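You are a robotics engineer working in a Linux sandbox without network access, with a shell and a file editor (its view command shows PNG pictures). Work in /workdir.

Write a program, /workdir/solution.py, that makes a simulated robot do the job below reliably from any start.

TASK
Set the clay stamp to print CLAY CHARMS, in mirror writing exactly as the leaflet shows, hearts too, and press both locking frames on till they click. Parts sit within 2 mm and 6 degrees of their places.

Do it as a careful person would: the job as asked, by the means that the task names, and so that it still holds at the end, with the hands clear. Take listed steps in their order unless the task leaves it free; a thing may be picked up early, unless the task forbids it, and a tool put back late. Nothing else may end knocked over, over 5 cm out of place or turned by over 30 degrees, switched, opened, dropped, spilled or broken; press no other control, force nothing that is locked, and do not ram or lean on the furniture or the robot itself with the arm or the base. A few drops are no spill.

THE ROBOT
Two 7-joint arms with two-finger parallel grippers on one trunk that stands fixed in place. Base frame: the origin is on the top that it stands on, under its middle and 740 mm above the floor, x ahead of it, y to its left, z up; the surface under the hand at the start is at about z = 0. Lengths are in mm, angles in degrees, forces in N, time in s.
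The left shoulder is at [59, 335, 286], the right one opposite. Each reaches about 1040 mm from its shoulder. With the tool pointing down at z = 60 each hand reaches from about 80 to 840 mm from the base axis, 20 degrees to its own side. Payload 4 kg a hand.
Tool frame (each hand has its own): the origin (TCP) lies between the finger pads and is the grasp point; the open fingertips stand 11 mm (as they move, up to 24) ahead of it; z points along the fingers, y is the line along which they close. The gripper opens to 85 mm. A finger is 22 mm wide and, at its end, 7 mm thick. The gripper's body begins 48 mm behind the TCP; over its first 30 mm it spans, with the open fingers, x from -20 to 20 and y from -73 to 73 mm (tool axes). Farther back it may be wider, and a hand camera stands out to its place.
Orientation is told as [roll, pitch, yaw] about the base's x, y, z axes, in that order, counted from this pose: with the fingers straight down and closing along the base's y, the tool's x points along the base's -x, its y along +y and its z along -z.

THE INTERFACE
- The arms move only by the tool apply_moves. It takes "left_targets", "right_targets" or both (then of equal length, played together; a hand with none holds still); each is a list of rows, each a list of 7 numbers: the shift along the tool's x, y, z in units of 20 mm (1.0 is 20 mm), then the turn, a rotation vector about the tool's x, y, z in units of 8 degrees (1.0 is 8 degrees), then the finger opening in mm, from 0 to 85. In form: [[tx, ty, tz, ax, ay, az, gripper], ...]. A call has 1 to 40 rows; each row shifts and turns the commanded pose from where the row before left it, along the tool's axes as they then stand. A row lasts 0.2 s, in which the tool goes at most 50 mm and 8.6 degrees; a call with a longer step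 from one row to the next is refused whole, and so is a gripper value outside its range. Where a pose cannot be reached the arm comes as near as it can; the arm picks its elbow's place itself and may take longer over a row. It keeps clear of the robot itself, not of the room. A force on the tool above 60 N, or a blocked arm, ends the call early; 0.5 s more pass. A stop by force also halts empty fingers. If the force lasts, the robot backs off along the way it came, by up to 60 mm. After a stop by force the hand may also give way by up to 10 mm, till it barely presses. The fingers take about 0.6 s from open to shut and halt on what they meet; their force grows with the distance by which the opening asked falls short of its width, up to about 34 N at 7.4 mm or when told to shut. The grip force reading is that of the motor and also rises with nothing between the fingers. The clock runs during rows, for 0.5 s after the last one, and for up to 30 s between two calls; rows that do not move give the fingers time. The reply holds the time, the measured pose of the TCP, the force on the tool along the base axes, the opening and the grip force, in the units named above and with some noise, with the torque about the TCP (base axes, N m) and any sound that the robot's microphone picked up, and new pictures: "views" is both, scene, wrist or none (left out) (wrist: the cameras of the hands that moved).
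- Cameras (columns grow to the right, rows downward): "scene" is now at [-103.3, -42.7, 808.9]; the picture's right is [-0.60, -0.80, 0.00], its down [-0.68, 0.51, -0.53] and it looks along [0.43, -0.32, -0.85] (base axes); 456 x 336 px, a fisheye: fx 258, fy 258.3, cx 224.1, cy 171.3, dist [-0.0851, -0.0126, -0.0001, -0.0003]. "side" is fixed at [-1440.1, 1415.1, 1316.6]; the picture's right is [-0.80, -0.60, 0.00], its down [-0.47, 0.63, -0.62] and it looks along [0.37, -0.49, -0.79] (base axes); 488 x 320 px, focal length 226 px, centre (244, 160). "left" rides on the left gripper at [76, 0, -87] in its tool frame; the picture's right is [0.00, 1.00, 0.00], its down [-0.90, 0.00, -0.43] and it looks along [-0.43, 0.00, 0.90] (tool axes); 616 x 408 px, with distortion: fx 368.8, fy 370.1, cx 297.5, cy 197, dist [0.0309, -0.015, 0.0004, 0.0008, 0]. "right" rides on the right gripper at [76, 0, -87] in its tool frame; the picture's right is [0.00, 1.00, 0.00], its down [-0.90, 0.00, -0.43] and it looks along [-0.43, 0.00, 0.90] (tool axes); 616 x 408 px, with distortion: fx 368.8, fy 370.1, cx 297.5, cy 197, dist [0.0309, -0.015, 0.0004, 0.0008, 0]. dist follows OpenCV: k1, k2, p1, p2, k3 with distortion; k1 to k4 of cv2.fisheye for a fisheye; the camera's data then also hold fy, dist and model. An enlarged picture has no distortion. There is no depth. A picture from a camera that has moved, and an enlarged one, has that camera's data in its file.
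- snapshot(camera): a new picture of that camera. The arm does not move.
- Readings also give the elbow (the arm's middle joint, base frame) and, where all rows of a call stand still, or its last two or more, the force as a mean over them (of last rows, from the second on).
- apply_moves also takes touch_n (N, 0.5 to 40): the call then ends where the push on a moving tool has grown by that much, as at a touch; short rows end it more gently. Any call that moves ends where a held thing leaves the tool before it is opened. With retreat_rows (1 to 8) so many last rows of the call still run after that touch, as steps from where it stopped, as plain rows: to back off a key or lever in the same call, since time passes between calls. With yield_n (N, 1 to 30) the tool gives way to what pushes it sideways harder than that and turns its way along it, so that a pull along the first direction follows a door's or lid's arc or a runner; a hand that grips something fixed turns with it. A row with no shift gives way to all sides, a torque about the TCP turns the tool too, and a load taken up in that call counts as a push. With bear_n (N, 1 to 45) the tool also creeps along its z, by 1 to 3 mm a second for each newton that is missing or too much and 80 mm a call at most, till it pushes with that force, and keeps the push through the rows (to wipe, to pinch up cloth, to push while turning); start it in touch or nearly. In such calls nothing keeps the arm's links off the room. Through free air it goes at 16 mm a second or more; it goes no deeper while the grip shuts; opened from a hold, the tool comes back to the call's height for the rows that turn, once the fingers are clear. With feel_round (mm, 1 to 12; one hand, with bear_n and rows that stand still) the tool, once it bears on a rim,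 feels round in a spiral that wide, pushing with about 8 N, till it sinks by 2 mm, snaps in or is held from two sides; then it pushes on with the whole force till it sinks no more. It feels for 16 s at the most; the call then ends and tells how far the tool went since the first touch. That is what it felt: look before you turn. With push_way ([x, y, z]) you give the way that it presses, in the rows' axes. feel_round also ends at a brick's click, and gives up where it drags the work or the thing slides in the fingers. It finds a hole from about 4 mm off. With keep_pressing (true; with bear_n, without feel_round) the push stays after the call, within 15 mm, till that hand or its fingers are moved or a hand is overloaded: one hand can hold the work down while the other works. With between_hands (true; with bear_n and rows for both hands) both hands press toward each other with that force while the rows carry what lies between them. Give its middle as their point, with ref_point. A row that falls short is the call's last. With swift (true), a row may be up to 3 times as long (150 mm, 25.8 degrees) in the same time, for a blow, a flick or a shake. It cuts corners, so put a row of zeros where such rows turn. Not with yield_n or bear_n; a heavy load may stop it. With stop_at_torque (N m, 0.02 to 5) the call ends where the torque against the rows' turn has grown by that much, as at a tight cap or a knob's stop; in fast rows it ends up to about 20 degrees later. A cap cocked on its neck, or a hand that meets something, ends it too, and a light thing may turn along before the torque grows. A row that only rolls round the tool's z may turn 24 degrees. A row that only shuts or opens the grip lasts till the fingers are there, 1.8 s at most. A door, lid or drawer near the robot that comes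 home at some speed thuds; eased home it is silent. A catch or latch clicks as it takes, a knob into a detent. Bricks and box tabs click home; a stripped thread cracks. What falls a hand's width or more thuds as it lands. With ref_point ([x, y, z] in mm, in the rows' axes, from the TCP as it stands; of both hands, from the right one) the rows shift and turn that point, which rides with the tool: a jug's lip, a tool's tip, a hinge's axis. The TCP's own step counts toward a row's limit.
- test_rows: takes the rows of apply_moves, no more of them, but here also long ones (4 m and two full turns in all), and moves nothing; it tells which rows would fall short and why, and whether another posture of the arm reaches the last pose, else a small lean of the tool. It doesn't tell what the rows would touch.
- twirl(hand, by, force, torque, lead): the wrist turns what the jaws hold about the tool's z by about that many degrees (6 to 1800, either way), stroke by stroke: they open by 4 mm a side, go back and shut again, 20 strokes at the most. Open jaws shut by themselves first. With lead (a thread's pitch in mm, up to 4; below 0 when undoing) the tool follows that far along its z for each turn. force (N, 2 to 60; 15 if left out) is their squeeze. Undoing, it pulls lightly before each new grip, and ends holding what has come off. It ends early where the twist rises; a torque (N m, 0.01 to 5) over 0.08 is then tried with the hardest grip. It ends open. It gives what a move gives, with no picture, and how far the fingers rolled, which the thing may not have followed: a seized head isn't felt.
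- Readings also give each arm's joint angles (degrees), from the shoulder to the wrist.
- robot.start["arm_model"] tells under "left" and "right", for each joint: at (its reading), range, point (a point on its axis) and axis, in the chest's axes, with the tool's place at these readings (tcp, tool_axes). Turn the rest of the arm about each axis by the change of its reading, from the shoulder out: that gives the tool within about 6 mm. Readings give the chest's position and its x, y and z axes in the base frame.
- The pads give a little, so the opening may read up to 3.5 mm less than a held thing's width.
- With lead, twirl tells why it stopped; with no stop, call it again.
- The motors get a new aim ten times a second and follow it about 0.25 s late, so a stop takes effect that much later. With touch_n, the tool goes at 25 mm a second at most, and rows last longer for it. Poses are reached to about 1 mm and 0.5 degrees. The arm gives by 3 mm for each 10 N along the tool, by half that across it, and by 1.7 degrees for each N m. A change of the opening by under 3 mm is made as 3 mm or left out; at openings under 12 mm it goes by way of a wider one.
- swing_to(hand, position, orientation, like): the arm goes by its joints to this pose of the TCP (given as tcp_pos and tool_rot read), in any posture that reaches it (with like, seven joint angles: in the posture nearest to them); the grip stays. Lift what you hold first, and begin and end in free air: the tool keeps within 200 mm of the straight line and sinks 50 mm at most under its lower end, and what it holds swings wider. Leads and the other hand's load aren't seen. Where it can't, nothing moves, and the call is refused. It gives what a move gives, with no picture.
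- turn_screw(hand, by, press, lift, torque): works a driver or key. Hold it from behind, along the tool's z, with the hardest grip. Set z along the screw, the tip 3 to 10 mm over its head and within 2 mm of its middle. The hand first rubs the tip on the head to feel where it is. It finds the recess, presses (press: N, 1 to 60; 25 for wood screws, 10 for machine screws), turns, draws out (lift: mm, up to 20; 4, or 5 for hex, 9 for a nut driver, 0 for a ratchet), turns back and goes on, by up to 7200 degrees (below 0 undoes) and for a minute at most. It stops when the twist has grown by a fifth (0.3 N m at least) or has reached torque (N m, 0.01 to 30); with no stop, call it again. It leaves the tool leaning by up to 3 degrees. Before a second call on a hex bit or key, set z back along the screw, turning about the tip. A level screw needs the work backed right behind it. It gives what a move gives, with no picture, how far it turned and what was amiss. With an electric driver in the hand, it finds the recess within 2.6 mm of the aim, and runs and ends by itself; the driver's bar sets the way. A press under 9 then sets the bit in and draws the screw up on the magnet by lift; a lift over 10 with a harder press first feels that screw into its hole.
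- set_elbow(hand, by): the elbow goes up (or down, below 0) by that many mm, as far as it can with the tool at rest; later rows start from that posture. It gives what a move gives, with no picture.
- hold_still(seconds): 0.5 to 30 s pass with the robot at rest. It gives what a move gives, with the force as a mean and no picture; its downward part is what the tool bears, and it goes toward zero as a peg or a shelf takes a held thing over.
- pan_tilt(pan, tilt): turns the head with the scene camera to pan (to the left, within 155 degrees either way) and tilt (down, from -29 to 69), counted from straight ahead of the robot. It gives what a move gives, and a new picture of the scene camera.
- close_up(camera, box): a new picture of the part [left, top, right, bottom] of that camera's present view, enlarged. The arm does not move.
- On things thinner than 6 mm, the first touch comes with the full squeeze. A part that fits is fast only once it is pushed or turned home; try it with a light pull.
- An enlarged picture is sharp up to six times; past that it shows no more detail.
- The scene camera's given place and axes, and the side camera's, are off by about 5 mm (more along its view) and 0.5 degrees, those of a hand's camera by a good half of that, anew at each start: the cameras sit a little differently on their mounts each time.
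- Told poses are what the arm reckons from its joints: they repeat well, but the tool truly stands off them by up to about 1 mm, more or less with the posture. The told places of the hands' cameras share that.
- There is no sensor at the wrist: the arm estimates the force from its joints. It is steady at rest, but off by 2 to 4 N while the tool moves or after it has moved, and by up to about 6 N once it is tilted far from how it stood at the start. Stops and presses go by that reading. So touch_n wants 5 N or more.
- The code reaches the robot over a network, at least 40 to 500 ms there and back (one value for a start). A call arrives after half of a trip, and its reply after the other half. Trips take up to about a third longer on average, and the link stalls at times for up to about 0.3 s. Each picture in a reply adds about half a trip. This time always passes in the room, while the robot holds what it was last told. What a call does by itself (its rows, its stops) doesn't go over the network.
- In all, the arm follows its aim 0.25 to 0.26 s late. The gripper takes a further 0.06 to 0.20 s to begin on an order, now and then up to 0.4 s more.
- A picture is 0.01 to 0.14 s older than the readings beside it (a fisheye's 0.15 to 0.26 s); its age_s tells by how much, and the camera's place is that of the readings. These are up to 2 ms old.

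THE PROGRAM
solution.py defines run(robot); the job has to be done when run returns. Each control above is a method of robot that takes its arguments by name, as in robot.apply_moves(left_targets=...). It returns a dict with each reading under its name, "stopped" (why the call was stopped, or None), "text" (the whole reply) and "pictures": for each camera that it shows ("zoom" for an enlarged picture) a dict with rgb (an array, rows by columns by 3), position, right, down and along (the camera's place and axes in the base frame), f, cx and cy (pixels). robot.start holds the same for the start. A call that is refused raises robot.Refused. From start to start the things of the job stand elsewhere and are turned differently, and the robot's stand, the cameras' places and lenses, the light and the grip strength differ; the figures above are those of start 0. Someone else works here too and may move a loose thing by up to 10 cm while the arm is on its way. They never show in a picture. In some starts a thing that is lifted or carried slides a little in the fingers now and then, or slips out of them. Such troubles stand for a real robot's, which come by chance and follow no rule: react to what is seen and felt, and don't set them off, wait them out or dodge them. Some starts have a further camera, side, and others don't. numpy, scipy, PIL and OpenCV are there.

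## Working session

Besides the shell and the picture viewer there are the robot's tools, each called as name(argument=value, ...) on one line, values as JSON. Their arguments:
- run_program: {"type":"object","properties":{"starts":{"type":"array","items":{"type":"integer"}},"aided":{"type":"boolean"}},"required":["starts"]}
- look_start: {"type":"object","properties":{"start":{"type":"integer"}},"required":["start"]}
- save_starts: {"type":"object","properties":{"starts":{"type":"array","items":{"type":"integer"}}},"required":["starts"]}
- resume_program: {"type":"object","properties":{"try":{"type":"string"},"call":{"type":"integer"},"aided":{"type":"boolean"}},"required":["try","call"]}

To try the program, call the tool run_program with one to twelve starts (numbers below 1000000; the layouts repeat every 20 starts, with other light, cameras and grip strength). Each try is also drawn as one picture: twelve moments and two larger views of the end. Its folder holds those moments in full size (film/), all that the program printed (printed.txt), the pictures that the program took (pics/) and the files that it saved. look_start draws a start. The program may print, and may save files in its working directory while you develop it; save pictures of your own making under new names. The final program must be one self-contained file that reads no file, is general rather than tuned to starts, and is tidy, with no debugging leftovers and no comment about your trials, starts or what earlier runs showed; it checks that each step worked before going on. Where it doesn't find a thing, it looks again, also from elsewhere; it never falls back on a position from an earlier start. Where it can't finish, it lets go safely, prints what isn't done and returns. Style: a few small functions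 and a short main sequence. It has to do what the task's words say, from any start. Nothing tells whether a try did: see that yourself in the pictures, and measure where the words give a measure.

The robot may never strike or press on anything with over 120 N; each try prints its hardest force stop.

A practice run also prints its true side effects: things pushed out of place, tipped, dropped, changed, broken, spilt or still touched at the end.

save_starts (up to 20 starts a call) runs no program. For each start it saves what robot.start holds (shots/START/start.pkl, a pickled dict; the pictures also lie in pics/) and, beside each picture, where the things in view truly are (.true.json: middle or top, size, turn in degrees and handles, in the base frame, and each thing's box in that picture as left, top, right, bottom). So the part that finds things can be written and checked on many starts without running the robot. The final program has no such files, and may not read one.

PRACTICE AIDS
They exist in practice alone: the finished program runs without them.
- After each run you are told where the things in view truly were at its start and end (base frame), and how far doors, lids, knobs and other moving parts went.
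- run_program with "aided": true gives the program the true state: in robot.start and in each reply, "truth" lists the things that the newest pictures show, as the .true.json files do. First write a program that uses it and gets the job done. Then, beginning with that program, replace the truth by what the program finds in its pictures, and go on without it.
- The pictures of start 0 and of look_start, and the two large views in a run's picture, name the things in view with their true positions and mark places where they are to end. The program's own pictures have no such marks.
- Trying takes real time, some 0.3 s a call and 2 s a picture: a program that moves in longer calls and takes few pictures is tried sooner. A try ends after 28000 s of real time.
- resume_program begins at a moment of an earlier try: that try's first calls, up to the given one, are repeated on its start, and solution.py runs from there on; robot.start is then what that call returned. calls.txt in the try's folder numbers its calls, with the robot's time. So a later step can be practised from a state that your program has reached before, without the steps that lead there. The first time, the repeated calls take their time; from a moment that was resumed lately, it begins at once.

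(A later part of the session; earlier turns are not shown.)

run_program(starts=[172,173,174,175,176,177,178,179,189,209,182,187])

```text
start 172: the program ran to its end; ended at 887 s after 490 calls; force stops 0; side effects: none; picture: runs/031_start172/film.png
truly, at the start (base frame, mm): steel stamp plate middle [470.0, -40.0, 22.0], turned -180.0 degrees; heart stamp middle [677.0, -43.0, 23.0], turned -158.0 degrees; letter c stamp middle [193.0, -115.0, 23.0], turned 171.0 degrees; letter l stamp middle [135.0, 60.0, 23.0], turned 51.0 degrees; letter a stamp middle [618.0, -7.0, 23.0], turned 36.0 degrees; letter y stamp middle [831.0, -32.0, 23.0], turned 124.0 degrees; heart stamp middle [296.0, 104.0, 23.0], turned -79.0 degrees; letter c stamp middle [274.0, 59.0, 23.0], turned -40.0 degrees; letter h stamp middle [823.0, 103.0, 23.0], turned 169.0 degrees; letter a stamp middle [625.0, -53.0, 23.0], turned -159.0 degrees; letter r stamp middle [556.0, -213.0, 10.0], turned -162.0 degrees; letter m stamp middle [649.0, 55.0, 23.0], turned -155.0 degrees; letter s stamp middle [104.0, -19.0, 23.0], turned -12.0 degrees; locking frame middle [470.0, -145.0, 14.0], turned -180.0 degrees; locking frame middle [470.0, 70.0, 14.0], turned -180.0 degrees; stamp ware board middle [470.0, -30.0, 5.0], turned -180.0 degrees
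truly, at the end (base frame, mm): steel stamp plate middle [471.0, -40.0, 22.0], turned -180.0 degrees; letter c stamp middle [412.0, -15.0, 31.0], turned -180.0 degrees; letter a stamp middle [483.0, -66.0, 31.0], turned -180.0 degrees; letter y stamp middle [506.0, -66.0, 31.0], turned -180.0 degrees; letter h stamp middle [436.0, -14.0, 31.0], turned 180.0 degrees; letter a stamp middle [459.0, -14.0, 31.0], turned -180.0 degrees; letter r stamp middle [483.0, -14.0, 31.0], turned 180.0 degrees; letter m stamp middle [506.0, -14.0, 31.0], turned -180.0 degrees; locking frame middle [471.0, -66.0, 32.0], turned -180.0 degrees; locking frame middle [471.0, -14.0, 32.0], turned -180.0 degrees; stamp ware board middle [470.0, -30.0, 5.0], turned -180.0 degrees; letter e stamp middle [690.0, -100.0, 23.0], turned 171.0 degrees; letter t stamp middle [250.0, -100.0, 23.0], turned -6.0 degrees
calls 491 pics 139 sim 887 real 1369

start 173: the program ran to its end; ended at 1204 s after 600 calls; force stops 0; side effects: none; picture: runs/031_start173/film.png
truly, at the start (base frame, mm): steel stamp plate middle [470.0, -40.0, 22.0], turned -180.0 degrees; heart stamp middle [641.0, 74.0, 23.0], turned -20.0 degrees; letter c stamp middle [141.0, 84.0, 23.0], turned -130.0 degrees; letter l stamp middle [198.0, 61.0, 23.0], turned -141.0 degrees; letter a stamp middle [598.0, -3.0, 23.0], turned -124.0 degrees; letter y stamp middle [748.0, -46.0, 23.0], turned -61.0 degrees; letter c stamp middle [304.0, 117.0, 23.0], turned 123.0 degrees; letter h stamp middle [734.0, 101.0, 23.0], turned 151.0 degrees; letter a stamp middle [616.0, -119.0, 23.0], turned -56.0 degrees; letter r stamp middle [117.0, 26.0, 23.0], turned -29.0 degrees; letter m stamp middle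 [590.0, 45.0, 23.0], turned 126.0 degrees; letter s stamp middle [369.0, 154.0, 11.0], turned 159.0 degrees; locking frame middle [469.0, -181.0, 14.0], turned 136.0 degrees; locking frame middle [470.0, 70.0, 14.0], turned -180.0 degrees; stamp ware board middle [470.0, -30.0, 5.0], turned -180.0 degrees; letter t stamp middle [250.0, -100.0, 23.0], turned -6.0 degrees
truly, at the end (base frame, mm): steel stamp plate middle [472.0, -41.0, 22.0], turned 180.0 degrees; heart stamp middle [531.0, -67.0, 31.0], turned 180.0 degrees; letter a stamp middle [483.0, -67.0, 31.0], turned -180.0 degrees; letter y stamp middle [507.0, -67.0, 31.0], turned 180.0 degrees; letter c stamp middle [413.0, -15.0, 31.0], turned 180.0 degrees; letter h stamp middle [437.0, -15.0, 31.0], turned 180.0 degrees; letter a stamp middle [460.0, -15.0, 31.0], turned 180.0 degrees; letter r stamp middle [484.0, -15.0, 31.0], turned 180.0 degrees; letter m stamp middle [507.0, -15.0, 31.0], turned -180.0 degrees; letter s stamp middle [531.0, -15.0, 31.0], turned -180.0 degrees; locking frame middle [472.0, -67.0, 32.0], turned -180.0 degrees; locking frame middle [472.0, -15.0, 32.0], turned -180.0 degrees; stamp ware board middle [471.0, -30.0, 5.0], turned -180.0 degrees
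truly, parts that move: brown carton left bottom flap turns from 90 (shut) to 0 (open) degrees: 0 at the start, 0 to 0 on the way, 0 at the end; brown carton back bottom flap turns from 90 (shut) to 0 (open) degrees: 0 at the start, 0 to 0 on the way, 0 at the end; brown carton back wall turns from 90 (shut) to 0 (open) degrees: 178 at the start, 178 to 178 on the way, 178 at the end
Interrupted: stopped in row 4 (left hand): the held thing left the tool; the commanded pose is now the measured one
Interrupted: stopped in row 4 (left hand): the held thing left the tool; the commanded pose is now the measured one
Interrupted: stopped in row 4 (left hand): the held thing left the tool; the commanded pose is now the measured one
calls 601 pics 169 sim 1204 real 1887

start 174: the program ran to its end; ended at 856 s after 511 calls; force stops 0; side effects: none; picture: runs/031_start174/film.png
truly, at the start (base frame, mm): steel stamp plate middle [495.0, -49.0, 22.0], turned 10.0 degrees; heart stamp middle [670.0, 51.0, 23.0], turned 4.0 degrees; letter c stamp middle [361.0, -10.0, 23.0], turned -4.0 degrees; letter l stamp middle [160.0, -92.0, 23.0], turned 0.0 degrees; letter a stamp middle [639.0, -125.0, 23.0], turned -105.0 degrees; letter y stamp middle [794.0, -156.0, 23.0], turned -158.0 degrees; heart stamp middle [383.0, 151.0, 12.0], turned 13.0 degrees; letter c stamp middle [210.0, -12.0, 23.0], turned -53.0 degrees; letter h stamp middle [839.0, 60.0, 23.0], turned -153.0 degrees; letter a stamp middle [687.0, -55.0, 23.0], turned 52.0 degrees; letter r stamp middle [434.0, 117.0, 23.0], turned -176.0 degrees; letter m stamp middle [602.0, 69.0, 23.0], turned -10.0 degrees; letter s stamp middle [142.0, -16.0, 23.0], turned 139.0 degrees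; locking frame middle [470.0, -145.0, 14.0], turned -180.0 degrees; locking frame middle [470.0, 70.0, 14.0], turned -180.0 degrees; stamp ware board middle [470.0, -30.0, 5.0], turned -180.0 degrees
truly, at the end (base frame, mm): steel stamp plate middle [495.0, -49.0, 22.0], turned 10.0 degrees; heart stamp middle [557.0, -65.0, 31.0], turned -170.0 degrees; letter c stamp middle [465.0, -81.0, 31.0], turned -169.0 degrees; letter a stamp middle [511.0, -73.0, 31.0], turned -170.0 degrees; heart stamp middle [442.0, -86.0, 31.0], turned -170.0 degrees; letter c stamp middle [432.0, -35.0, 31.0], turned -170.0 degrees; letter h stamp middle [456.0, -30.0, 31.0], turned -170.0 degrees; letter a stamp middle [479.0, -26.0, 31.0], turned -170.0 degrees; letter r stamp middle [502.0, -22.0, 31.0], turned -170.0 degrees; letter m stamp middle [525.0, -17.0, 31.0], turned -170.0 degrees; locking frame middle [500.0, -75.0, 32.0], turned -170.0 degrees; locking frame middle [490.0, -24.0, 32.0], turned -170.0 degrees; stamp ware board middle [470.0, -30.0, 5.0], turned -180.0 degrees; letter t stamp middle [250.0, -100.0, 23.0], turned -6.0 degrees
calls 512 pics 140 sim 856 real 1335

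start 175: the program ran to its end; ended at 733 s after 470 calls; force stops 0; side effects: none; picture: runs/031_start175/film.png
truly, at the start (base frame, mm): steel stamp plate middle [470.0, -40.0, 22.0], turned -180.0 degrees; heart stamp middle [678.0, -32.0, 23.0], turned -105.0 degrees; letter c stamp middle [136.0, -52.0, 23.0], turned -174.0 degrees; letter l stamp middle [200.0, 7.0, 23.0], turned -30.0 degrees; letter a stamp middle [589.0, -4.0, 23.0], turned 124.0 degrees; letter y stamp middle [735.0, -157.0, 23.0], turned 65.0 degrees; heart stamp middle [115.0, 17.0, 23.0], turned -19.0 degrees; letter c stamp middle [303.0, 36.0, 23.0], turned 147.0 degrees; letter h stamp middle [792.0, 27.0, 23.0], turned 57.0 degrees; letter a stamp middle [663.0, 8.0, 23.0], turned 170.0 degrees; letter r stamp middle [218.0, -148.0, 23.0], turned 150.0 degrees; letter m stamp middle [595.0, 76.0, 23.0], turned -134.0 degrees; letter s stamp middle [468.0, 152.0, 11.0], turned 150.0 degrees; locking frame middle [408.0, -189.0, 13.0], turned -54.0 degrees; locking frame middle [470.0, 70.0, 14.0], turned -180.0 degrees; stamp ware board middle [470.0, -30.0, 5.0], turned -180.0 degrees
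truly, at the end (base frame, mm): steel stamp plate middle [470.0, -40.0, 22.0], turned -180.0 degrees; letter c stamp middle [412.0, -15.0, 31.0], turned -180.0 degrees; letter a stamp middle [482.0, -66.0, 31.0], turned -180.0 degrees; letter y stamp middle [505.0, -66.0, 31.0], turned 180.0 degrees; letter h stamp middle [435.0, -15.0, 31.0], turned 0.0 degrees; letter a stamp middle [458.0, -15.0, 31.0], turned -180.0 degrees; letter r stamp middle [482.0, -15.0, 31.0], turned -179.0 degrees; letter m stamp middle [505.0, -15.0, 31.0], turned -180.0 degrees; letter s stamp middle [529.0, -15.0, 31.0], turned -180.0 degrees; locking frame middle [470.0, -66.0, 32.0], turned 0.0 degrees; locking frame middle [470.0, -14.0, 32.0], turned -180.0 degrees; stamp ware board middle [470.0, -30.0, 5.0], turned -180.0 degrees; letter e stamp middle [690.0, -100.0, 23.0], turned 171.0 degrees; letter t stamp middle [250.0, -100.0, 23.0], turned -6.0 degrees
calls 471 pics 137 sim 733 real 1222

start 176: the program ran to its end; ended at 764 s after 446 calls; force stops 0; side effects: none; picture: runs/031_start176/film.png
truly, at the start (base frame, mm): steel stamp plate middle [472.0, -42.0, 22.0], turned -179.0 degrees; heart stamp middle [662.0, -55.0, 23.0], turned -40.0 degrees; letter c stamp middle [146.0, -29.0, 23.0], turned -111.0 degrees; letter l stamp middle [351.0, -63.0, 23.0], turned 21.0 degrees; letter a stamp middle [607.0, -8.0, 23.0], turned -65.0 degrees; letter y stamp middle [849.0, -97.0, 23.0], turned -5.0 degrees; heart stamp middle [213.0, 36.0, 23.0], turned 94.0 degrees; letter c stamp middle [225.0, -151.0, 23.0], turned -27.0 degrees; letter h stamp middle [723.0, 72.0, 23.0], turned 176.0 degrees; letter a stamp middle [682.0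, -10.0, 23.0], turned -180.0 degrees; letter r stamp middle [301.0, 55.0, 23.0], turned 1.0 degrees; letter m stamp middle [605.0, -75.0, 23.0], turned 47.0 degrees; letter s stamp middle [265.0, 0.0, 23.0], turned -118.0 degrees; locking frame middle [543.0, -166.0, 14.0], turned 154.0 degrees; locking frame middle [470.0, 68.0, 14.0], turned -179.0 degrees; stamp ware board middle [471.0, -32.0, 5.0], turned -179.0 degrees
truly, at the end (base frame, mm): steel stamp plate middle [472.0, -44.0, 22.0], turned -179.0 degrees; letter c stamp middle [413.0, -19.0, 31.0], turned -179.0 degrees; letter l stamp middle [461.0, -70.0, 31.0], turned -179.0 degrees; letter a stamp middle [485.0, -70.0, 31.0], turned -179.0 degrees; letter y stamp middle [508.0, -69.0, 31.0], turned -179.0 degrees; letter h stamp middle [437.0, -19.0, 31.0], turned -179.0 degrees; letter a stamp middle [460.0, -18.0, 31.0], turned -179.0 degrees; letter r stamp middle [483.0, -18.0, 31.0], turned -179.0 degrees; letter m stamp middle [507.0, -17.0, 31.0], turned -179.0 degrees; locking frame middle [473.0, -70.0, 32.0], turned -179.0 degrees; locking frame middle [472.0, -18.0, 32.0], turned -179.0 degrees; stamp ware board middle [472.0, -33.0, 5.0], turned -179.0 degrees; letter t stamp middle [253.0, -107.0, 23.0], turned -5.0 degrees
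calls 447 pics 130 sim 764 real 1237

start 177: the program ran to its end; ended at 1033 s after 598 calls; force stops 0; side effects: none; picture: runs/031_start177/film.png
truly, at the start (base frame, mm): steel stamp plate middle [470.0, -40.0, 22.0], turned -180.0 degrees; heart stamp middle [652.0, -21.0, 23.0], turned 113.0 degrees; letter l stamp middle [125.0, -77.0, 23.0], turned -128.0 degrees; letter a stamp middle [611.0, -50.0, 23.0], turned -14.0 degrees; letter y stamp middle [731.0, -171.0, 23.0], turned -71.0 degrees; heart stamp middle [324.0, 142.0, 10.0], turned -25.0 degrees; letter c stamp middle [314.0, -35.0, 23.0], turned -113.0 degrees; letter h stamp middle [834.0, 30.0, 23.0], turned -152.0 degrees; letter a stamp middle [625.0, -100.0, 23.0], turned -173.0 degrees; letter r stamp middle [310.0, -205.0, 11.0], turned 23.0 degrees; letter m stamp middle [626.0, 54.0, 23.0], turned -40.0 degrees; letter s stamp middle [125.0, 117.0, 23.0], turned -102.0 degrees; locking frame middle [470.0, -145.0, 14.0], turned -180.0 degrees; locking frame middle [470.0, 70.0, 14.0], turned -180.0 degrees; stamp ware board middle [470.0, -30.0, 5.0], turned -180.0 degrees; letter t stamp middle [250.0, -100.0, 23.0], turned -6.0 degrees
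truly, at the end (base frame, mm): steel stamp plate middle [471.0, -40.0, 22.0], turned -180.0 degrees; heart stamp middle [529.0, -67.0, 31.0], turned -180.0 degrees; letter c stamp middle [412.0, -15.0, 31.0], turned -180.0 degrees; letter a stamp middle [482.0, -66.0, 31.0], turned 180.0 degrees; letter y stamp middle [506.0, -67.0, 31.0], turned 180.0 degrees; heart stamp middle [412.0, -66.0, 31.0], turned -180.0 degrees; letter h stamp middle [435.0, -15.0, 31.0], turned -179.0 degrees; letter a stamp middle [459.0, -14.0, 31.0], turned 180.0 degrees; letter r stamp middle [482.0, -14.0, 31.0], turned -180.0 degrees; letter m stamp middle [506.0, -14.0, 31.0], turned -179.0 degrees; locking frame middle [471.0, -66.0, 32.0], turned -180.0 degrees; locking frame middle [471.0, -14.0, 32.0], turned -180.0 degrees; stamp ware board middle [470.0, -30.0, 5.0], turned -180.0 degrees; letter t stamp middle [250.0, -100.0, 23.0], turned -6.0 degrees
Interrupted: the load slipped out
Interrupted: no stamp R is in sight
calls 599 pics 176 sim 1033 real 1725

start 178: the program ran to its end; ended at 745 s after 245 calls; force stops 0; side effects: none; picture: runs/031_start178/film.png
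truly, at the start (base frame, mm): steel stamp plate middle [545.0, -26.0, 22.0], turned -6.0 degrees; heart stamp middle [728.0, 32.0, 23.0], turned -94.0 degrees; letter c stamp middle [202.0, 34.0, 23.0], turned 9.0 degrees; letter l stamp middle [140.0, -16.0, 23.0], turned -1.0 degrees; letter a stamp middle [723.0, -50.0, 23.0], turned -155.0 degrees; letter y stamp middle [883.0, -25.0, 23.0], turned -70.0 degrees; heart stamp middle [193.0, -55.0, 23.0], turned 8.0 degrees; letter c stamp middle [365.0, -32.0, 23.0], turned 90.0 degrees; letter h stamp middle [806.0, 72.0, 23.0], turned -166.0 degrees; letter a stamp middle [681.0, -23.0, 23.0], turned -158.0 degrees; letter r stamp middle [384.0, -205.0, 10.0], turned -158.0 degrees; letter m stamp middle [675.0, 40.0, 23.0], turned 0.0 degrees; letter s stamp middle [406.0, -35.0, 23.0], turned 82.0 degrees; locking frame middle [574.0, -178.0, 14.0], turned -31.0 degrees; locking frame middle [520.0, 70.0, 14.0], turned -180.0 degrees; letter t stamp middle [300.0, -100.0, 23.0], turned -6.0 degrees
truly, at the end (base frame, mm): steel stamp plate middle [545.0, -26.0, 22.0], turned -6.0 degrees; heart stamp middle [601.0, -57.0, 31.0], turned 174.0 degrees; letter c stamp middle [202.0, 34.0, 23.0], turned 9.0 degrees; letter l stamp middle [140.0, -16.0, 23.0], turned -1.0 degrees; letter y stamp middle [883.0, -25.0, 23.0], turned -70.0 degrees; heart stamp middle [193.0, -55.0, 23.0], turned 8.0 degrees; letter c stamp middle [365.0, -32.0, 23.0], turned 90.0 degrees; letter h stamp middle [806.0, 72.0, 23.0], turned -166.0 degrees; letter r stamp middle [384.0, -205.0, 10.0], turned -158.0 degrees; letter m stamp middle [675.0, 40.0, 23.0], turned 0.0 degrees; letter s stamp middle [406.0, -35.0,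 23.0], turned 82.0 degrees; locking frame middle [574.0, -178.0, 14.0], turned -31.0 degrees; locking frame middle [520.0, 70.0, 14.0], turned 180.0 degrees
Interrupted: a part can't be reached
Interrupted: a part can't be reached
Interrupted: a part can't be reached
Interrupted: a part can't be reached
Interrupted: a part can't be reached
Interrupted: a part can't be reached
Interrupted: a part can't be reached
Interrupted: a part can't be reached
Interrupted: a part can't be reached
Interrupted: a part can't be reached
Interrupted: a part can't be reached
Interrupted: a part can't be reached
Interrupted: a part can't be reached
Not done: the stamp Y in row 1, pocket 2
Not done: the stamp A in row 1, pocket 3
Not done: the stamp L in row 1, pocket 4
Not done: the stamp C in row 1, pocket 5
Not done: the stamp * in row 1, pocket 6
Not done: the stamp S in row 2, pocket 1
Not done: the stamp M in row 2, pocket 2
Not done: the stamp R in row 2, pocket 3
Not done: the stamp A in row 2, pocket 4
Not done: the stamp H in row 2, pocket 5
Not done: the stamp C in row 2, pocket 6
Not done: the frame of row 1
Not done: the frame of row 2
calls 246 pics 105 sim 745 real 1283

start 179: the program ran to its end; ended at 738 s after 486 calls; force stops 0; side effects: none; picture: runs/031_start179/film.png
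truly, at the start (base frame, mm): steel stamp plate middle [471.0, -37.0, 22.0], turned -180.0 degrees; heart stamp middle [683.0, -45.0, 23.0], turned -147.0 degrees; letter c stamp middle [124.0, 47.0, 23.0], turned 160.0 degrees; letter l stamp middle [319.0, 152.0, 12.0], turned 11.0 degrees; letter a stamp middle [501.0, -119.0, 23.0], turned 165.0 degrees; letter y stamp middle [747.0, -57.0, 23.0], turned 97.0 degrees; heart stamp middle [187.0, -85.0, 23.0], turned 154.0 degrees; letter c stamp middle [125.0, -54.0, 23.0], turned -43.0 degrees; letter h stamp middle [783.0, 40.0, 23.0], turned -126.0 degrees; letter a stamp middle [626.0, -15.0, 23.0], turned 105.0 degrees; letter r stamp middle [336.0, 35.0, 23.0], turned 169.0 degrees; letter m stamp middle [599.0, 28.0, 23.0], turned 7.0 degrees; letter s stamp middle [212.0, 61.0, 23.0], turned -151.0 degrees; locking frame middle [380.0, -170.0, 14.0], turned 18.0 degrees; locking frame middle [471.0, 73.0, 14.0], turned -180.0 degrees; stamp ware board middle [471.0, -27.0, 5.0], turned -180.0 degrees
truly, at the end (base frame, mm): steel stamp plate middle [471.0, -37.0, 22.0], turned -180.0 degrees; heart stamp middle [530.0, -63.0, 31.0], turned 180.0 degrees; letter c stamp middle [412.0, -12.0, 31.0], turned -180.0 degrees; letter y stamp middle [506.0, -63.0, 31.0], turned -180.0 degrees; letter h stamp middle [435.0, -11.0, 31.0], turned -180.0 degrees; letter a stamp middle [459.0, -12.0, 31.0], turned 180.0 degrees; letter r stamp middle [483.0, -11.0, 31.0], turned -180.0 degrees; letter m stamp middle [506.0, -12.0, 31.0], turned 180.0 degrees; locking frame middle [471.0, -63.0, 32.0], turned 0.0 degrees; locking frame middle [471.0, -11.0, 32.0], turned -180.0 degrees; stamp ware board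 middle [471.0, -27.0, 5.0], turned -180.0 degrees; letter t stamp middle [251.0, -97.0, 23.0], turned -6.0 degrees; letter e stamp middle [691.0, -97.0, 23.0], turned 171.0 degrees
calls 487 pics 139 sim 738 real 1240

start 189: the program ran to its end; ended at 837 s after 475 calls; force stops 0; side effects: none; picture: runs/031_start189/film.png
truly, at the start (base frame, mm): steel stamp plate middle [470.0, -40.0, 22.0], turned -180.0 degrees; heart stamp middle [632.0, -128.0, 23.0], turned -33.0 degrees; letter c stamp middle [144.0, -48.0, 23.0], turned 104.0 degrees; letter l stamp middle [254.0, -168.0, 23.0], turned -19.0 degrees; letter a stamp middle [693.0, 44.0, 23.0], turned 17.0 degrees; letter y stamp middle [730.0, -126.0, 23.0], turned 152.0 degrees; letter c stamp middle [238.0, 81.0, 23.0], turned 48.0 degrees; letter h stamp middle [796.0, 25.0, 23.0], turned 61.0 degrees; letter a stamp middle [588.0, -4.0, 23.0], turned -4.0 degrees; letter r stamp middle [334.0, 108.0, 23.0], turned -119.0 degrees; letter m stamp middle [636.0, 73.0, 23.0], turned 116.0 degrees; letter s stamp middle [92.0, 45.0, 23.0], turned 127.0 degrees; locking frame middle [429.0, -138.0, 14.0], turned 0.0 degrees; locking frame middle [470.0, 70.0, 14.0], turned -180.0 degrees; stamp ware board middle [470.0, -30.0, 5.0], turned -180.0 degrees; letter e stamp middle [690.0, -100.0, 23.0], turned 171.0 degrees
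truly, at the end (base frame, mm): steel stamp plate middle [470.0, -41.0, 22.0], turned 180.0 degrees; heart stamp middle [412.0, -67.0, 31.0], turned -180.0 degrees; letter c stamp middle [412.0, -15.0, 31.0], turned 180.0 degrees; letter a stamp middle [459.0, -15.0, 31.0], turned -180.0 degrees; letter y stamp middle [506.0, -67.0, 31.0], turned -180.0 degrees; letter h stamp middle [435.0, -15.0, 31.0], turned 0.0 degrees; letter a stamp middle [482.0, -67.0, 31.0], turned -179.0 degrees; letter r stamp middle [483.0, -15.0, 31.0], turned -180.0 degrees; letter m stamp middle [506.0, -15.0, 31.0], turned -179.0 degrees; locking frame middle [470.0, -67.0, 32.0], turned 0.0 degrees; locking frame middle [470.0, -15.0, 32.0], turned 180.0 degrees; stamp ware board middle [470.0, -30.0, 5.0], turned -180.0 degrees; letter e stamp middle [690.0, -100.0, 23.0], turned 171.0 degrees; letter t stamp middle [250.0, -100.0, 23.0], turned -6.0 degrees
calls 476 pics 134 sim 837 real 1298

start 209: the program ran to its end; ended at 810 s after 493 calls; force stops 0; side effects: none; picture: runs/031_start209/film.png
truly, at the start (base frame, mm): steel stamp plate middle [470.0, -40.0, 22.0], turned -180.0 degrees; heart stamp middle [632.0, -128.0, 23.0], turned -33.0 degrees; letter c stamp middle [144.0, -48.0, 23.0], turned 104.0 degrees; letter l stamp middle [254.0, -168.0, 23.0], turned -19.0 degrees; letter a stamp middle [693.0, 44.0, 23.0], turned 17.0 degrees; letter y stamp middle [730.0, -126.0, 23.0], turned 152.0 degrees; heart stamp middle [304.0, -94.0, 23.0], turned 146.0 degrees; letter c stamp middle [238.0, 81.0, 23.0], turned 48.0 degrees; letter h stamp middle [796.0, 25.0, 23.0], turned 61.0 degrees; letter a stamp middle [588.0, -4.0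, 23.0], turned -4.0 degrees; letter r stamp middle [334.0, 108.0, 23.0], turned -119.0 degrees; letter m stamp middle [636.0, 73.0, 23.0], turned 116.0 degrees; letter s stamp middle [92.0, 45.0, 23.0], turned 127.0 degrees; locking frame middle [429.0, -138.0, 14.0], turned 0.0 degrees; locking frame middle [470.0, 70.0, 14.0], turned -180.0 degrees; stamp ware board middle [470.0, -30.0, 5.0], turned 180.0 degrees
truly, at the end (base frame, mm): steel stamp plate middle [471.0, -41.0, 22.0], turned 180.0 degrees; letter c stamp middle [412.0, -15.0, 31.0], turned -180.0 degrees; letter l stamp middle [459.0, -67.0, 31.0], turned 180.0 degrees; letter a stamp middle [459.0, -15.0, 31.0], turned 180.0 degrees; letter y stamp middle [506.0, -67.0, 31.0], turned -180.0 degrees; heart stamp middle [529.0, -67.0, 31.0], turned -180.0 degrees; letter h stamp middle [436.0, -15.0, 31.0], turned 0.0 degrees; letter a stamp middle [483.0, -67.0, 31.0], turned -179.0 degrees; letter r stamp middle [483.0, -15.0, 31.0], turned -179.0 degrees; letter m stamp middle [506.0, -15.0, 31.0], turned -180.0 degrees; locking frame middle [471.0, -67.0, 32.0], turned 0.0 degrees; locking frame middle [471.0, -15.0, 32.0], turned -180.0 degrees; stamp ware board middle [470.0, -30.0, 5.0], turned -180.0 degrees; letter e stamp middle [690.0, -100.0, 23.0], turned 171.0 degrees; letter t stamp middle [250.0, -100.0, 23.0], turned -6.0 degrees
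Interrupted: the grip missed
calls 494 pics 141 sim 810 real 1286

start 182: the program ran to its end; ended at 731 s after 451 calls; force stops 0; side effects: none; picture: runs/031_start182/film.png
truly, at the start (base frame, mm): steel stamp plate middle [470.0, -40.0, 22.0], turned -180.0 degrees; heart stamp middle [661.0, -7.0, 23.0], turned -103.0 degrees; letter c stamp middle [135.0, -46.0, 23.0], turned -8.0 degrees; letter l stamp middle [294.0, -179.0, 23.0], turned 30.0 degrees; letter a stamp middle [598.0, -5.0, 23.0], turned 151.0 degrees; letter y stamp middle [744.0, -149.0, 23.0], turned 167.0 degrees; heart stamp middle [270.0, 83.0, 23.0], turned -94.0 degrees; letter c stamp middle [230.0, -38.0, 23.0], turned 145.0 degrees; letter h stamp middle [805.0, 16.0, 23.0], turned -18.0 degrees; letter a stamp middle [639.0, -60.0, 23.0], turned 16.0 degrees; letter r stamp middle [186.0, -145.0, 23.0], turned 18.0 degrees; letter m stamp middle [586.0, -53.0, 23.0], turned 77.0 degrees; letter s stamp middle [401.0, -123.0, 23.0], turned -79.0 degrees; locking frame middle [535.0, -184.0, 13.0], turned 158.0 degrees; locking frame middle [470.0, 70.0, 14.0], turned -180.0 degrees; stamp ware board middle [470.0, -30.0, 5.0], turned -180.0 degrees
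truly, at the end (base frame, mm): steel stamp plate middle [470.0, -40.0, 22.0], turned -180.0 degrees; heart stamp middle [529.0, -66.0, 31.0], turned -179.0 degrees; letter c stamp middle [412.0, -14.0, 31.0], turned 180.0 degrees; letter l stamp middle [458.0, -66.0, 31.0], turned -180.0 degrees; letter a stamp middle [482.0, -66.0, 31.0], turned 180.0 degrees; letter y stamp middle [506.0, -66.0, 31.0], turned -180.0 degrees; heart stamp middle [411.0, -66.0, 31.0], turned -180.0 degrees; letter h stamp middle [435.0, -14.0, 31.0], turned 0.0 degrees; letter a stamp middle [459.0, -14.0, 31.0], turned -180.0 degrees; letter r stamp middle [482.0, -14.0, 31.0], turned 180.0 degrees; letter m stamp middle [505.0, -14.0, 31.0], turned -180.0 degrees; letter s stamp middle [529.0, -14.0, 31.0], turned 0.0 degrees; locking frame middle [470.0, -66.0, 32.0], turned -180.0 degrees; locking frame middle [470.0, -14.0, 32.0], turned 180.0 degrees; stamp ware board middle [470.0, -30.0, 5.0], turned -180.0 degrees; letter t stamp middle [250.0, -100.0, 23.0], turned -6.0 degrees
calls 452 pics 135 sim 730 real 1180

start 187: the program ran to its end; ended at 794 s after 451 calls; force stops 0; side effects: none; picture: runs/031_start187/film.png
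truly, at the start (base frame, mm): steel stamp plate middle [470.0, -40.0, 22.0], turned -180.0 degrees; heart stamp middle [611.0, -45.0, 23.0], turned -32.0 degrees; letter c stamp middle [358.0, 135.0, 18.0], turned -166.0 degrees; letter l stamp middle [351.0, -44.0, 23.0], turned -165.0 degrees; letter a stamp middle [691.0, 36.0, 23.0], turned -164.0 degrees; letter y stamp middle [626.0, -171.0, 23.0], turned -57.0 degrees; heart stamp middle [141.0, -85.0, 23.0], turned -113.0 degrees; letter c stamp middle [192.0, -38.0, 23.0], turned -65.0 degrees; letter h stamp middle [790.0, 31.0, 23.0], turned 60.0 degrees; letter a stamp middle [652.0, -66.0, 23.0], turned 18.0 degrees; letter r stamp middle [261.0, 42.0, 23.0], turned 157.0 degrees; letter m stamp middle [690.0, -12.0, 23.0], turned -132.0 degrees; letter s stamp middle [241.0, -43.0, 23.0], turned -39.0 degrees; locking frame middle [470.0, -145.0, 14.0], turned -180.0 degrees; locking frame middle [470.0, 70.0, 14.0], turned -180.0 degrees; stamp ware board middle [470.0, -30.0, 5.0], turned -180.0 degrees
truly, at the end (base frame, mm): steel stamp plate middle [471.0, -41.0, 22.0], turned 180.0 degrees; heart stamp middle [530.0, -68.0, 31.0], turned -179.0 degrees; letter c stamp middle [413.0, -15.0, 31.0], turned -180.0 degrees; letter l stamp middle [460.0, -68.0, 31.0], turned 180.0 degrees; letter a stamp middle [459.0, -16.0, 31.0], turned 180.0 degrees; letter y stamp middle [506.0, -68.0, 31.0], turned 180.0 degrees; letter h stamp middle [436.0, -15.0, 31.0], turned 1.0 degrees; letter a stamp middle [483.0, -67.0, 31.0], turned 180.0 degrees; letter r stamp middle [483.0, -15.0, 31.0], turned 180.0 degrees; letter m stamp middle [506.0, -15.0, 31.0], turned 180.0 degrees; locking frame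 middle [471.0, -67.0, 32.0], turned 180.0 degrees; locking frame middle [471.0, -15.0, 32.0], turned -180.0 degrees; stamp ware board middle [470.0, -31.0, 5.0], turned 180.0 degrees; letter t stamp middle [250.0, -101.0, 23.0], turned -6.0 degrees
calls 452 pics 136 sim 794 real 1314
```

```bash
cd /workdir && grep -v 'examine 1 None' runs/031_start178/detail.txt | cut -c1-330 | sed -n 1,48p; grep -h "plan_stamp (0, 1)\|survey" runs/*_start{18,38,138}/detail.txt | grep -A1 "survey" | grep -v '^--' | sed 's/stamps.*frames.*leaflet/leaflet/' | cut -c1-200 | head -20;  grep -h "plan_stamp (0, 1)" runs/*_start{18,38,118,138}/detail.txt | cut -c1-200 | head -20
```

```text
#12 p4 23s fit_plate [-544.8   29.9    9.1   -5.7] q0.49
#21 p7 42s calibrate [-2.3, -0.93, 5.17, -0.22, -0.12, -0.02]
#25 p8 58s examine 1 ('L', '(140.2 -16.1 9.0 h-1.2 t0.0)') q0.76
#26 p9 58s examine 1 ('C', '(202.0 34.0 9.0 h9.0 t0.0)') q0.80
#27 p10 58s examine 1 ('*', '(193.3 -55.1 9.0 h8.6 t0.0)') q0.78
#29 p11 62s examine 1 (None, '(380.4 -191.9 10.1 h108.4 t89.8)') q0.81
#30 p12 62s examine 1 ('T', '(299.8 -100.3 9.0 h-6.2 t0.0)') q0.78
#31 p13 62s examine 1 ('C', '(365.1 -32.3 9.0 h89.9 t0.0)') q0.81
#32 p14 62s examine 1 ('S', '(406.2 -34.7 9.0 h-97.1 t0.0)') q0.86
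#35 p15 74s examine 1 ('Y', '(883.5 -24.9 9.0 h-69.3 t0.0)') q0.84
#36 p16 74s examine 1 ('H', '(806.1 72.0 9.0 h-165.5 t0.0)') q0.78
#37 p17 74s examine 1 ('A', '(681.5 -23.8 9.0 h-158.4 t0.0)') q0.76
#38 p18 74s examine 1 ('*', '(728.3 31.5 9.0 h-93.8 t0.0)') q0.69
#39 p19 74s examine 1 ('A', '(723.6 -50.6 9.0 h-154.5 t0.0)') q0.86
#40 p20 74s examine 1 ('E', '(741.0 -100.5 9.0 h171.4 t0.0)') q0.84
#41 p21 74s examine 1 ('M', '(675.2 39.3 9.0 h0.2 t0.0)') q0.76
#45 p25 74s survey plate (544.8 -26.6 9.0 h174.7 t0.0) stamps L(140,-16) C(202,34) *(193,-55) None(380,-192) T(300,-100) C(365,-32) S(406,-35) Y(883,-25) H(806,72) A(682,-24) *(728,31) A(724,-51) E(741,-101) M(675,39) frames ['(519.6 69.5 9.2 h-0.4 t0.2)', '(574.7 -178.1 9.5 h-30.7 t0.3)'] leaflet [ 686. -216.]
#45 p25 74s plan_stamp (0, 0) * direct=False cost 0.2 open 32 lean 10 -> (650.0 180.0 0.0 h-90.0 t0.0)
#49 p27 114s examine 2 ('*', '(728.1 31.1 9.0 h-93.9 t0.0)') q0.83
#49 p27 114s plan_stamp (0, 0) * direct=False cost 0.1 open 32 lean 10 -> (650.0 180.0 0.0 h-90.0 t0.0)
#53 p27 122s take True width 20.0 force [0.3, 0.2, -1.3]
#57 p27 132s lower True off [ 0.2 -0.1 -0.1  0.1  0.1 -0.2] force [0.0, 0.1, -0.3]
#60 p27 136s plan_stamp (0, 0) * direct=True cost 0.3 open 31 lean 0 -> (601.0 -57.9 17.0 h174.7 t0.0)
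#65 p29 143s examine 2 ('*', '(649.3 178.9 0.0 h-90.2 t0.0)') q0.84
#65 p29 143s plan_stamp (0, 0) * direct=True cost 0.2 open 31 lean 0 -> (601.0 -57.9 17.0 h174.7 t0.0)
#69 p29 150s take True width 19.2 force [-0.4, -0.7, -0.4]
#74 p30 159s fit_plate [ 0.2 -0.4  0.1 -0.1] q0.69
#76 p31 162s measure_load [-0.6 -1.   0.7  0.  -0.4 -0.4] q0.82
#76 p31 162s fit_plate [ 0.1  0.5 -0.2  0.1] q0.79
#78 p31 167s    stopped: stopped in row 11 (left hand): the force on the tool changed by as much as was asked; the  [-0.4, 1.3, -0.7]
#79 p31 170s    stopped: stopped in row 5 (left hand): it sank and bears again, or is held from two sides; the comm [0.4, 0.2, -0.1]
#79 p31 170s press (8,) moved [ 0.1  0.8 -8.3] force [0.4, 0.2, -0.1]
#79 p31 170s lower True off [ 0.2 -0.7  0.4  0.2  0.2 -0.6] force [0.4, 0.2, -0.1]
#84 p32 175s seated True q0.81
#84 p32 175s TROUBLE in plan_stamp a part can't be reached
#97 p36 200s fit_plate [-1.2 -0.3  0.  -0.2] q0.70
#97 p36 200s survey plate (545.8 -26.5 8.9 h174.6 t0.0) stamps L(140,-16) C(202,34) *(193,-55) T(300,-100) C(365,-32) S(406,-35) Y(883,-25) H(806,72) A(682,-24) A(724,-51) E(741,-101) M(675,39) frames ['(523.7 69.4 8.8 h-0.1 t0.4)', '(575.3 -178.3 9.2 h-30.9 t0.3)'] leaflet [ 686. -216.]
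#97 p36 200s TROUBLE in plan_stamp a part can't be reached
#108 p40 226s fit_plate [ 0.8  0.5 -0.  -0.2] q0.60
#110 p41 235s examine 1 (None, '(380.3 -191.9 10.1 h107.9 t89.8)') q0.86
#112 p42 247s examine 1 ('M', '(674.8 40.4 9.0 h0.4 t0.0)') q0.81
#112 p42 247s survey plate (545.0 -27.0 8.9 h174.3 t0.0) stamps L(140,-16) C(202,34) *(193,-55) T(300,-100) C(365,-32) S(406,-35) Y(883,-25) H(806,72) A(682,-24) A(724,-51) E(741,-101) None(380,-192) M(675,40) frames ['(519.3 69.9 9.1 h0.1 t0.6)', '(574.0 -178.4 10.1 h-30.6 t0.6)'] leaflet [ 686. -216.]
#112 p42 247s TROUBLE in plan_stamp a part can't be reached
#121 p46 265s fit_plate [-0.3 -0.2  0.1 -0.1] q0.63
#126 p49 277s survey plate (545.3 -26.8 9.0 h174.2 t0.0) stamps L(140,-16) C(202,34) *(193,-55) T(300,-100) C(365,-32) S(406,-35) Y(883,-25) H(806,72) A(682,-24) A(724,-51) E(741,-101) None(380,-192) M(675,40) frames ['(518.9 69.6 9.3 h-1.0 t3.4)', '(574.6 -178.3 9.4 h-30.7 t0.1)'] leaflet [ 686. -216.]
#126 p49 277s TROUBLE in plan_stamp a part can't be reached
#135 p53 323s fit_plate [-0.6 -0.5  0.   0.3] q0.70
#135 p53 323s survey plate (546.0 -26.4 9.0 h174.5 t0.0) stamps L(140,-16) C(202,34) *(193,-55) T(300,-100) C(365,-32) S(406,-35) Y(883,-25) H(806,72) A(682,-24) A(724,-51) E(741,-101) M(675,40) frames ['(520.6 69.6 9.2 h-0.2 t0.1)', '(575.7 -178.1 9.2 h-30.8 t0.4)'] leaflet [ 686. -216.]
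#54 p27 71s survey plate (545.1 -26.2 9.0 h174.5 t0.0) leaflet [   0. -214.]
#97 p43 152s survey plate (545.3 -24.5 9.0 h174.4 t0.0) leaflet [   0. -214.]
#119 p48 199s plan_stamp (0, 1) Y direct=False cost 4.1 open 32 lean 60 -> (665.0 180.0 0.0 h-150.0 t0.0)
#141 p56 240s survey plate (545.2 -25.4 9.0 h174.6 t0.0) leaflet [   0. -214.]
#141 p56 240s plan_stamp (0, 1) Y direct=False cost 3.4 open 32 lean 60 -> (665.0 180.0 0.0 h-150.0 t0.0)
#163 p69 270s survey plate (545.2 -25.0 9.0 h174.6 t0.0) leaflet [   0. -214.]
#163 p69 270s plan_stamp (0, 1) Y direct=False cost 3.9 open 32 lean 60 -> (665.0 180.0 0.0 h-60.0 t0.0)
#185 p82 311s survey plate (545.3 -24.5 9.0 h174.5 t0.0) leaflet [   0. -214.]
#185 p82 311s plan_stamp (0, 1) Y direct=False cost 3.7 open 32 lean 60 -> (665.0 180.0 0.0 h-150.0 t0.0)
#204 p90 351s survey plate (545.1 -25.4 9.0 h174.5 t0.0) leaflet [   0. -214.]
#204 p90 351s plan_stamp (0, 1) Y direct=False cost 3.9 open 32 lean 60 -> (665.0 180.0 0.0 h-150.0 t0.0)
#45 p22 73s survey plate (545.6 -26.1 9.0 h174.7 t0.0) leaflet [ 686. -214.]
#81 p29 140s plan_stamp (0, 1) Y direct=False cost 1.8 open 40 lean 40 -> (665.0 180.0 0.0 h-90.0 t0.0)
#54 p29 90s survey plate (545.4 -25.5 9.0 h174.4 t0.0) leaflet [ 684. -216.]
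#92 p36 168s plan_stamp (0, 1) Y direct=False cost 4.1 open 32 lean 60 -> (665.0 180.0 0.0 h-60.0 t0.0)
#415 p98 751s survey plate (546.6 -25.2 9.0 h174.5 t0.0) leaflet [ 684. -216.]
#119 p48 199s plan_stamp (0, 1) Y direct=False cost 4.1 open 32 lean 60 -> (665.0 180.0 0.0 h-150.0 t0.0)
#141 p56 240s plan_stamp (0, 1) Y direct=False cost 3.4 open 32 lean 60 -> (665.0 180.0 0.0 h-150.0 t0.0)
#163 p69 270s plan_stamp (0, 1) Y direct=False cost 3.9 open 32 lean 60 -> (665.0 180.0 0.0 h-60.0 t0.0)
#185 p82 311s plan_stamp (0, 1) Y direct=False cost 3.7 open 32 lean 60 -> (665.0 180.0 0.0 h-150.0 t0.0)
#204 p90 351s plan_stamp (0, 1) Y direct=False cost 3.9 open 32 lean 60 -> (665.0 180.0 0.0 h-150.0 t0.0)
#208 p92 358s plan_stamp (0, 1) Y direct=False cost 4.0 open 32 lean 60 -> (665.0 180.0 0.0 h-150.0 t0.0)
#81 p29 140s plan_stamp (0, 1) Y direct=False cost 1.8 open 40 lean 40 -> (665.0 180.0 0.0 h-90.0 t0.0)
#86 p31 147s plan_stamp (0, 1) Y direct=False cost 1.7 open 40 lean 40 -> (665.0 180.0 0.0 h-90.0 t0.0)
#99 p31 176s plan_stamp (0, 1) Y direct=True cost 0.5 open 31 lean 0 -> (578.1 -55.7 17.2 h174.9 t0.0)
#104 p33 183s plan_stamp (0, 1) Y direct=True cost 0.4 open 31 lean 0 -> (578.1 -55.7 17.2 h174.9 t0.0)
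#90 p36 176s plan_stamp (0, 1) Y direct=False cost 4.1 open 32 lean 60 -> (665.0 180.0 0.0 h-60.0 t0.0)
#100 p38 196s plan_stamp (0, 1) Y direct=False cost 7.0 open 37 lean 60 -> (665.0 180.0 0.0 h-60.0 t0.0)
#117 p38 232s plan_stamp (0, 1) Y direct=True cost 0.4 open 31 lean 0 -> (577.1 -55.0 16.9 h174.6 t0.0)
#122 p40 240s plan_stamp (0, 1) Y direct=True cost 0.3 open 31 lean 0 -> (577.1 -55.0 16.9 h174.6 t0.0)
#92 p36 168s plan_stamp (0, 1) Y direct=False cost 4.1 open 32 lean 60 -> (665.0 180.0 0.0 h-60.0 t0.0)
#101 p38 186s plan_stamp (0, 1) Y direct=False cost 4.0 open 32 lean 60 -> (665.0 180.0 0.0 h-150.0 t0.0)
#118 p38 220s plan_stamp (0, 1) Y direct=True cost 0.5 open 31 lean 0 -> (577.6 -54.6 17.1 h174.5 t0.0)
#125 p40 232s plan_stamp (0, 1) Y direct=True cost 0.3 open 31 lean 0 -> (577.6 -54.6 17.1 h174.5 t0.0)
```

```bash
cd /workdir && grep -B8 -A14 'slipped out' runs/031_start177/detail.txt | cut -c1-250;  grep -A10 'no stamp R' runs/031_start177/detail.txt | cut -c1-250
```

```text
#188 p54 327s plan_stamp (0, 5) None direct=False cost 0.4 open 31 lean 0 -> (309.6 -16.0 19.0 h-150.0 t90.0)
#192 p54 342s take True width 18.8 force [0.2, -0.2, -1.2]
#199 p54 355s lower True off [ 0.   0.5 -0.3  0.   0.  -0.3] force [0.3, -0.1, 3.6]
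#202 p54 358s plan_stamp (0, 5) None direct=False cost 2.7 open 31 lean 20 -> (317.3 -21.6 11.3 h-150.0 t15.0)
#208 p56 368s examine 2 (None, '(309.2 -16.2 19.0 h-150.3 t90.0)') q0.97
#208 p56 368s plan_stamp (0, 5) None direct=False cost 2.4 open 31 lean 20 -> (317.3 -21.6 11.3 h-150.0 t15.0)
#212 p56 385s take True width 19.2 force [-1.0, -1.4, -1.3]
#218 p56 397s    stopped: stopped in row 8 (left hand): the held thing left the tool; the commanded pose is now the  [1.0, -0.7, 1.9]
#218 p56 397s TROUBLE in lower the load slipped out
#229 p60 413s fit_plate [-0.9  0.1  0.  -0. ] q0.81
#230 p61 413s examine 1 (None, '(301.8 -31.0 19.1 h28.5 t90.2)') q0.90
#231 p62 413s examine 1 None q0.32
#231 p62 413s survey plate (470.5 -40.6 8.6 h-179.9 t0.0) stamps C(194,-83) T(250,-100) S(125,117) A(625,-100) M(626,54) H(834,30) E(690,-101) None(302,-31) frames ['(474.4 69.6 8.8 h-0.1 t0.7)', '(474.0 -145.4 8.9 h0.4 t0.6)'] leaflet [ 646. -206.]
#231 p62 413s plan_stamp (0, 5) None direct=False cost 2.7 open 31 lean 20 -> (317.7 -28.4 11.3 h30.0 t15.0)
#237 p64 448s examine 2 (None, '(300.8 -31.1 19.1 h28.6 t90.1)') q0.94
#237 p64 448s plan_stamp (0, 5) None direct=False cost 2.4 open 31 lean 20 -> (317.7 -28.4 11.3 h30.0 t15.0)
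#241 p64 466s take True width 18.8 force [-0.2, -0.5, -1.7]
#247 p64 479s lower True off [-0.6 -0.   0.3  0.1  0.1  0.1] force [0.4, -1.9, 5.5]
#250 p64 482s plan_stamp (0, 5) None direct=False cost 0.1 open 31 lean 0 -> (325.0 -30.0 9.0 h30.0 t0.0)
#254 p66 487s examine 2 ('*', '(317.0 -28.8 9.0 h30.1 t0.0)') q0.89
#254 p66 487s plan_stamp (0, 5) * direct=True cost 0.5 open 31 lean 0 -> (411.8 -66.7 16.6 h-179.9 t0.0)
#258 p68 492s examine 2 ('*', '(317.0 -28.8 9.0 h30.2 t0.0)') q0.88
#258 p68 492s plan_stamp (0, 5) * direct=True cost 0.5 open 31 lean 0 -> (411.8 -66.7 16.6 h-179.9 t0.0)
#333 p90 612s TROUBLE in set_stamp no stamp R is in sight
#344 p94 629s fit_plate [-0.4 -0.1 -0.  -0.1] q0.78
#345 p95 629s examine 1 ('T', '(250.1 -100.3 9.0 h-6.0 t0.0)') q0.91
#346 p96 629s examine 1 ('C', '(194.1 -83.2 9.0 h-97.5 t0.0)') q0.85
#347 p97 629s examine 1 None q0.23
#349 p98 647s examine 1 (None, '(304.2 -192.9 14.2 h23.0 t101.3)') q0.90
#351 p99 659s examine 1 ('A', '(625.1 -100.4 9.0 h-173.0 t0.0)') q0.84
#353 p100 662s examine 1 ('H', '(833.8 29.4 9.0 h-151.5 t0.0)') q0.88
#354 p101 662s examine 1 ('E', '(689.9 -100.8 9.0 h171.0 t0.0)') q0.87
#354 p101 662s survey plate (470.0 -40.8 8.9 h180.0 t0.0) stamps T(250,-100) C(194,-83) None(304,-193) A(625,-100) H(834,29) E(690,-101) frames ['(473.9 -145.6 8.8 h-0.2 t0.6)', '(469.5 69.7 9.3 h-0.1 t0.7)'] leaflet [ 646. -206.]
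#354 p101 662s plan_stamp (1, 2) None direct=False cost 0.4 open 32 lean 1 -> (314.8 -125.9 23.3 h120.0 t101.5)
```

```bash
cd /workdir && cat t13.py | head -40; cat lay.py | head -40; diff src_v3/g_plan.py src/g_plan.py; grep -n "stamp_grasps\|stamp_pinches" -A0 src_v3/i_work.py
```

```text
from lay import *
load_src(globals(),'abcdefghi')
def mkbench(s,rng=None):
    b=Bench.__new__(Bench); b.filled=set(); b.locked=set(); b.stamps=[]; b.frames=[]
    class H: pass
    b.hand=H(); b.hand.misses=[]; b.board=pose((470,-30,0)); b.plate=pose((470,-40,9),(0,0,180)); b.hand.leaflet=np.array([646,-204.]); b.hand.aim=tool_pose((470,-40,100),180)
    for t in truth(s):
        c=np.array(t['centre']); n=t['name'].split()
        if t['size'][0]==180: b.plate=pose((*c[:2],9),(0,0,t['yaw']))
        elif t['size'][0]==800: b.board=pose((*c[:2],0),(0,0,t['yaw']))
        elif n[-1]=='frame': b.frames.append(pose(c-(0,0,5),(0,0,t['yaw'])))
        elif n[-1]=='stamp':
            g=n[1].upper() if n[0]=='letter' else '*'
            yaw=t['yaw'] if rng is None else rng.uniform(0,360)
            rest={0:(0,0,0),90:(0,90,0),101:(101.5,0,0)}.get(t['tilt'],(t['tilt'],0,0))
            T=pose(c,(0,0,yaw))@pose(turn=rest)@pose(-STAMP_MIDDLE)
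            b.stamps.append(Stamp(T,g))
    return b
if __name__=='__main__':
  for s in eval(sys.argv[1]):
    b=mkbench(s); out=[]; t0=time.time(); tm=0
    for slot in SLOTS:
        g=LAYOUT[slot[0]][slot[1]]
        for k in range(5):
            c=[x for x in b.stamps if x.glyph==g]
            if not c: out.append(g+'?'); b.filled.add(slot); break
            st=min(c,key=lambda x:tilt(x.pose)*10+gap(x.pose,b.plate)); t1=time.time()
            try: plan,direct=plan_stamp(b,st,slot)
            except Trouble as e: out.append('%s FAIL %s'%(g,st.pose[:3,3])); break
            tm=max(tm,time.time()-t1)
            b.stamps=[x for x in b.stamps if x is not st]
            lean=tilt(st.pose@plan.grasp.pose@DOWN); b.hand.aim=plan.target@plan.grasp.pose
            out.append('%s%s%.1f%s'%(g,'' if direct else '>%d>'%tilt(plan.target),plan.cost,'/%d'%lean if lean>2 else ''))
            if direct: b.filled.add(slot); break
            b.stamps.append(Stamp(settled(plan.target),g))
    print(s,' '.join(out),'| %.0fs max %.1f'%(time.time()-t0,tm),flush=True)
from dev import *
def truth(s):
    out={}
    for f in glob.glob(f'shots/{s}/pics/*.true.json'):
        for t in json.load(open(f))['things']: out[(t['name'],tuple(t['centre']))]=t
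    return list(out.values())
if __name__=='__main__':
    ims=[]
    for s in range(20):
        im=np.full((460,1000,3),255,np.uint8)
        for t in sorted(truth(s),key=lambda t:-t['size'][0]):
            c=t['centre'];sz=t['size']
            r=cv2.boxPoints(((c[0],210-c[1]),(sz[0],sz[1]),-t['yaw']))
            cv2.polylines(im,[r.astype(np.int32)],True,(255,0,0) if t['tilt']>3 else (0,0,0),2)
            n=t['name'].split()
            if 'stamp'==n[-1]: cv2.putText(im,(n[1].upper() if n[0]=='letter' else '*')+(str(t['tilt']) if t['tilt']>3 else ''),(int(c[0])+14,int(210-c[1])),0,0.8,(0,0,200),2)
            elif t['tilt']>2: cv2.putText(im,str(t['tilt']),(int(c[0])+14,int(210-c[1])),0,0.8,(0,0,200),2)
        cv2.putText(im,str(s),(5,30),0,1.1,(0,130,0),3); cv2.circle(im,(0,210),55,(0,0,0),2)
        ims.append(im)
    tile(ims,4,'m1.png',0.48)
75,76c75,76
< def stamp_grasps(most_lean, least_area, spins=(0, 90, 180, 270)):
<     """Tool poses in a stamp's axes at which the pads lie on two sides or edges of its body and miss its foot."""
---
> def stamp_grasps(most_lean, least_area):
>     """Tool poses in a stamp's axes at which the pads lie on two sides of its body and miss its foot."""
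83c83,84
<         for spin in spins:
---
>         cost = max(0, 1 - area / 220) * 1.5 + 0.01 * abs(slide)
>         for spin, width, extra in ((0, 19, 0), (90, 20, 0.05), (180, 19, 0), (270, 20, 0.05)):
85,87c86
<                 cost = max(0, 1 - area / 220) * 1.5 + 0.01 * abs(slide) + (0.05 if spin % 180 else 0)
<                 width = round(np.abs(pose(turn=(0, 0, spin))[:2, 1]) @ (20, 19))
<                 grasps.append(Grasp(pose(turn=(0, 0, spin)) @ G, width, cost))
---
>                 grasps.append(Grasp(pose(turn=(0, 0, spin)) @ G, width, cost + extra))
101:        (pockets, stamp_grasps(20, 170)),
102:        (stages(UPRIGHT) + stages(TIPPED if fallen else [], 0.4), stamp_grasps(100, 80)),
103:        (stages(LYING if fallen else []), stamp_grasps(100, 80)),
104:        (stages(UPRIGHT), stamp_grasps(100, 80, (43.5, 136.5, 223.5, 316.5))),
105:        (stages(UPRIGHT) + stages(LYING, 0.4) + stages([stamp.pose[:3, :3]], 3), stamp_pinches())])
```

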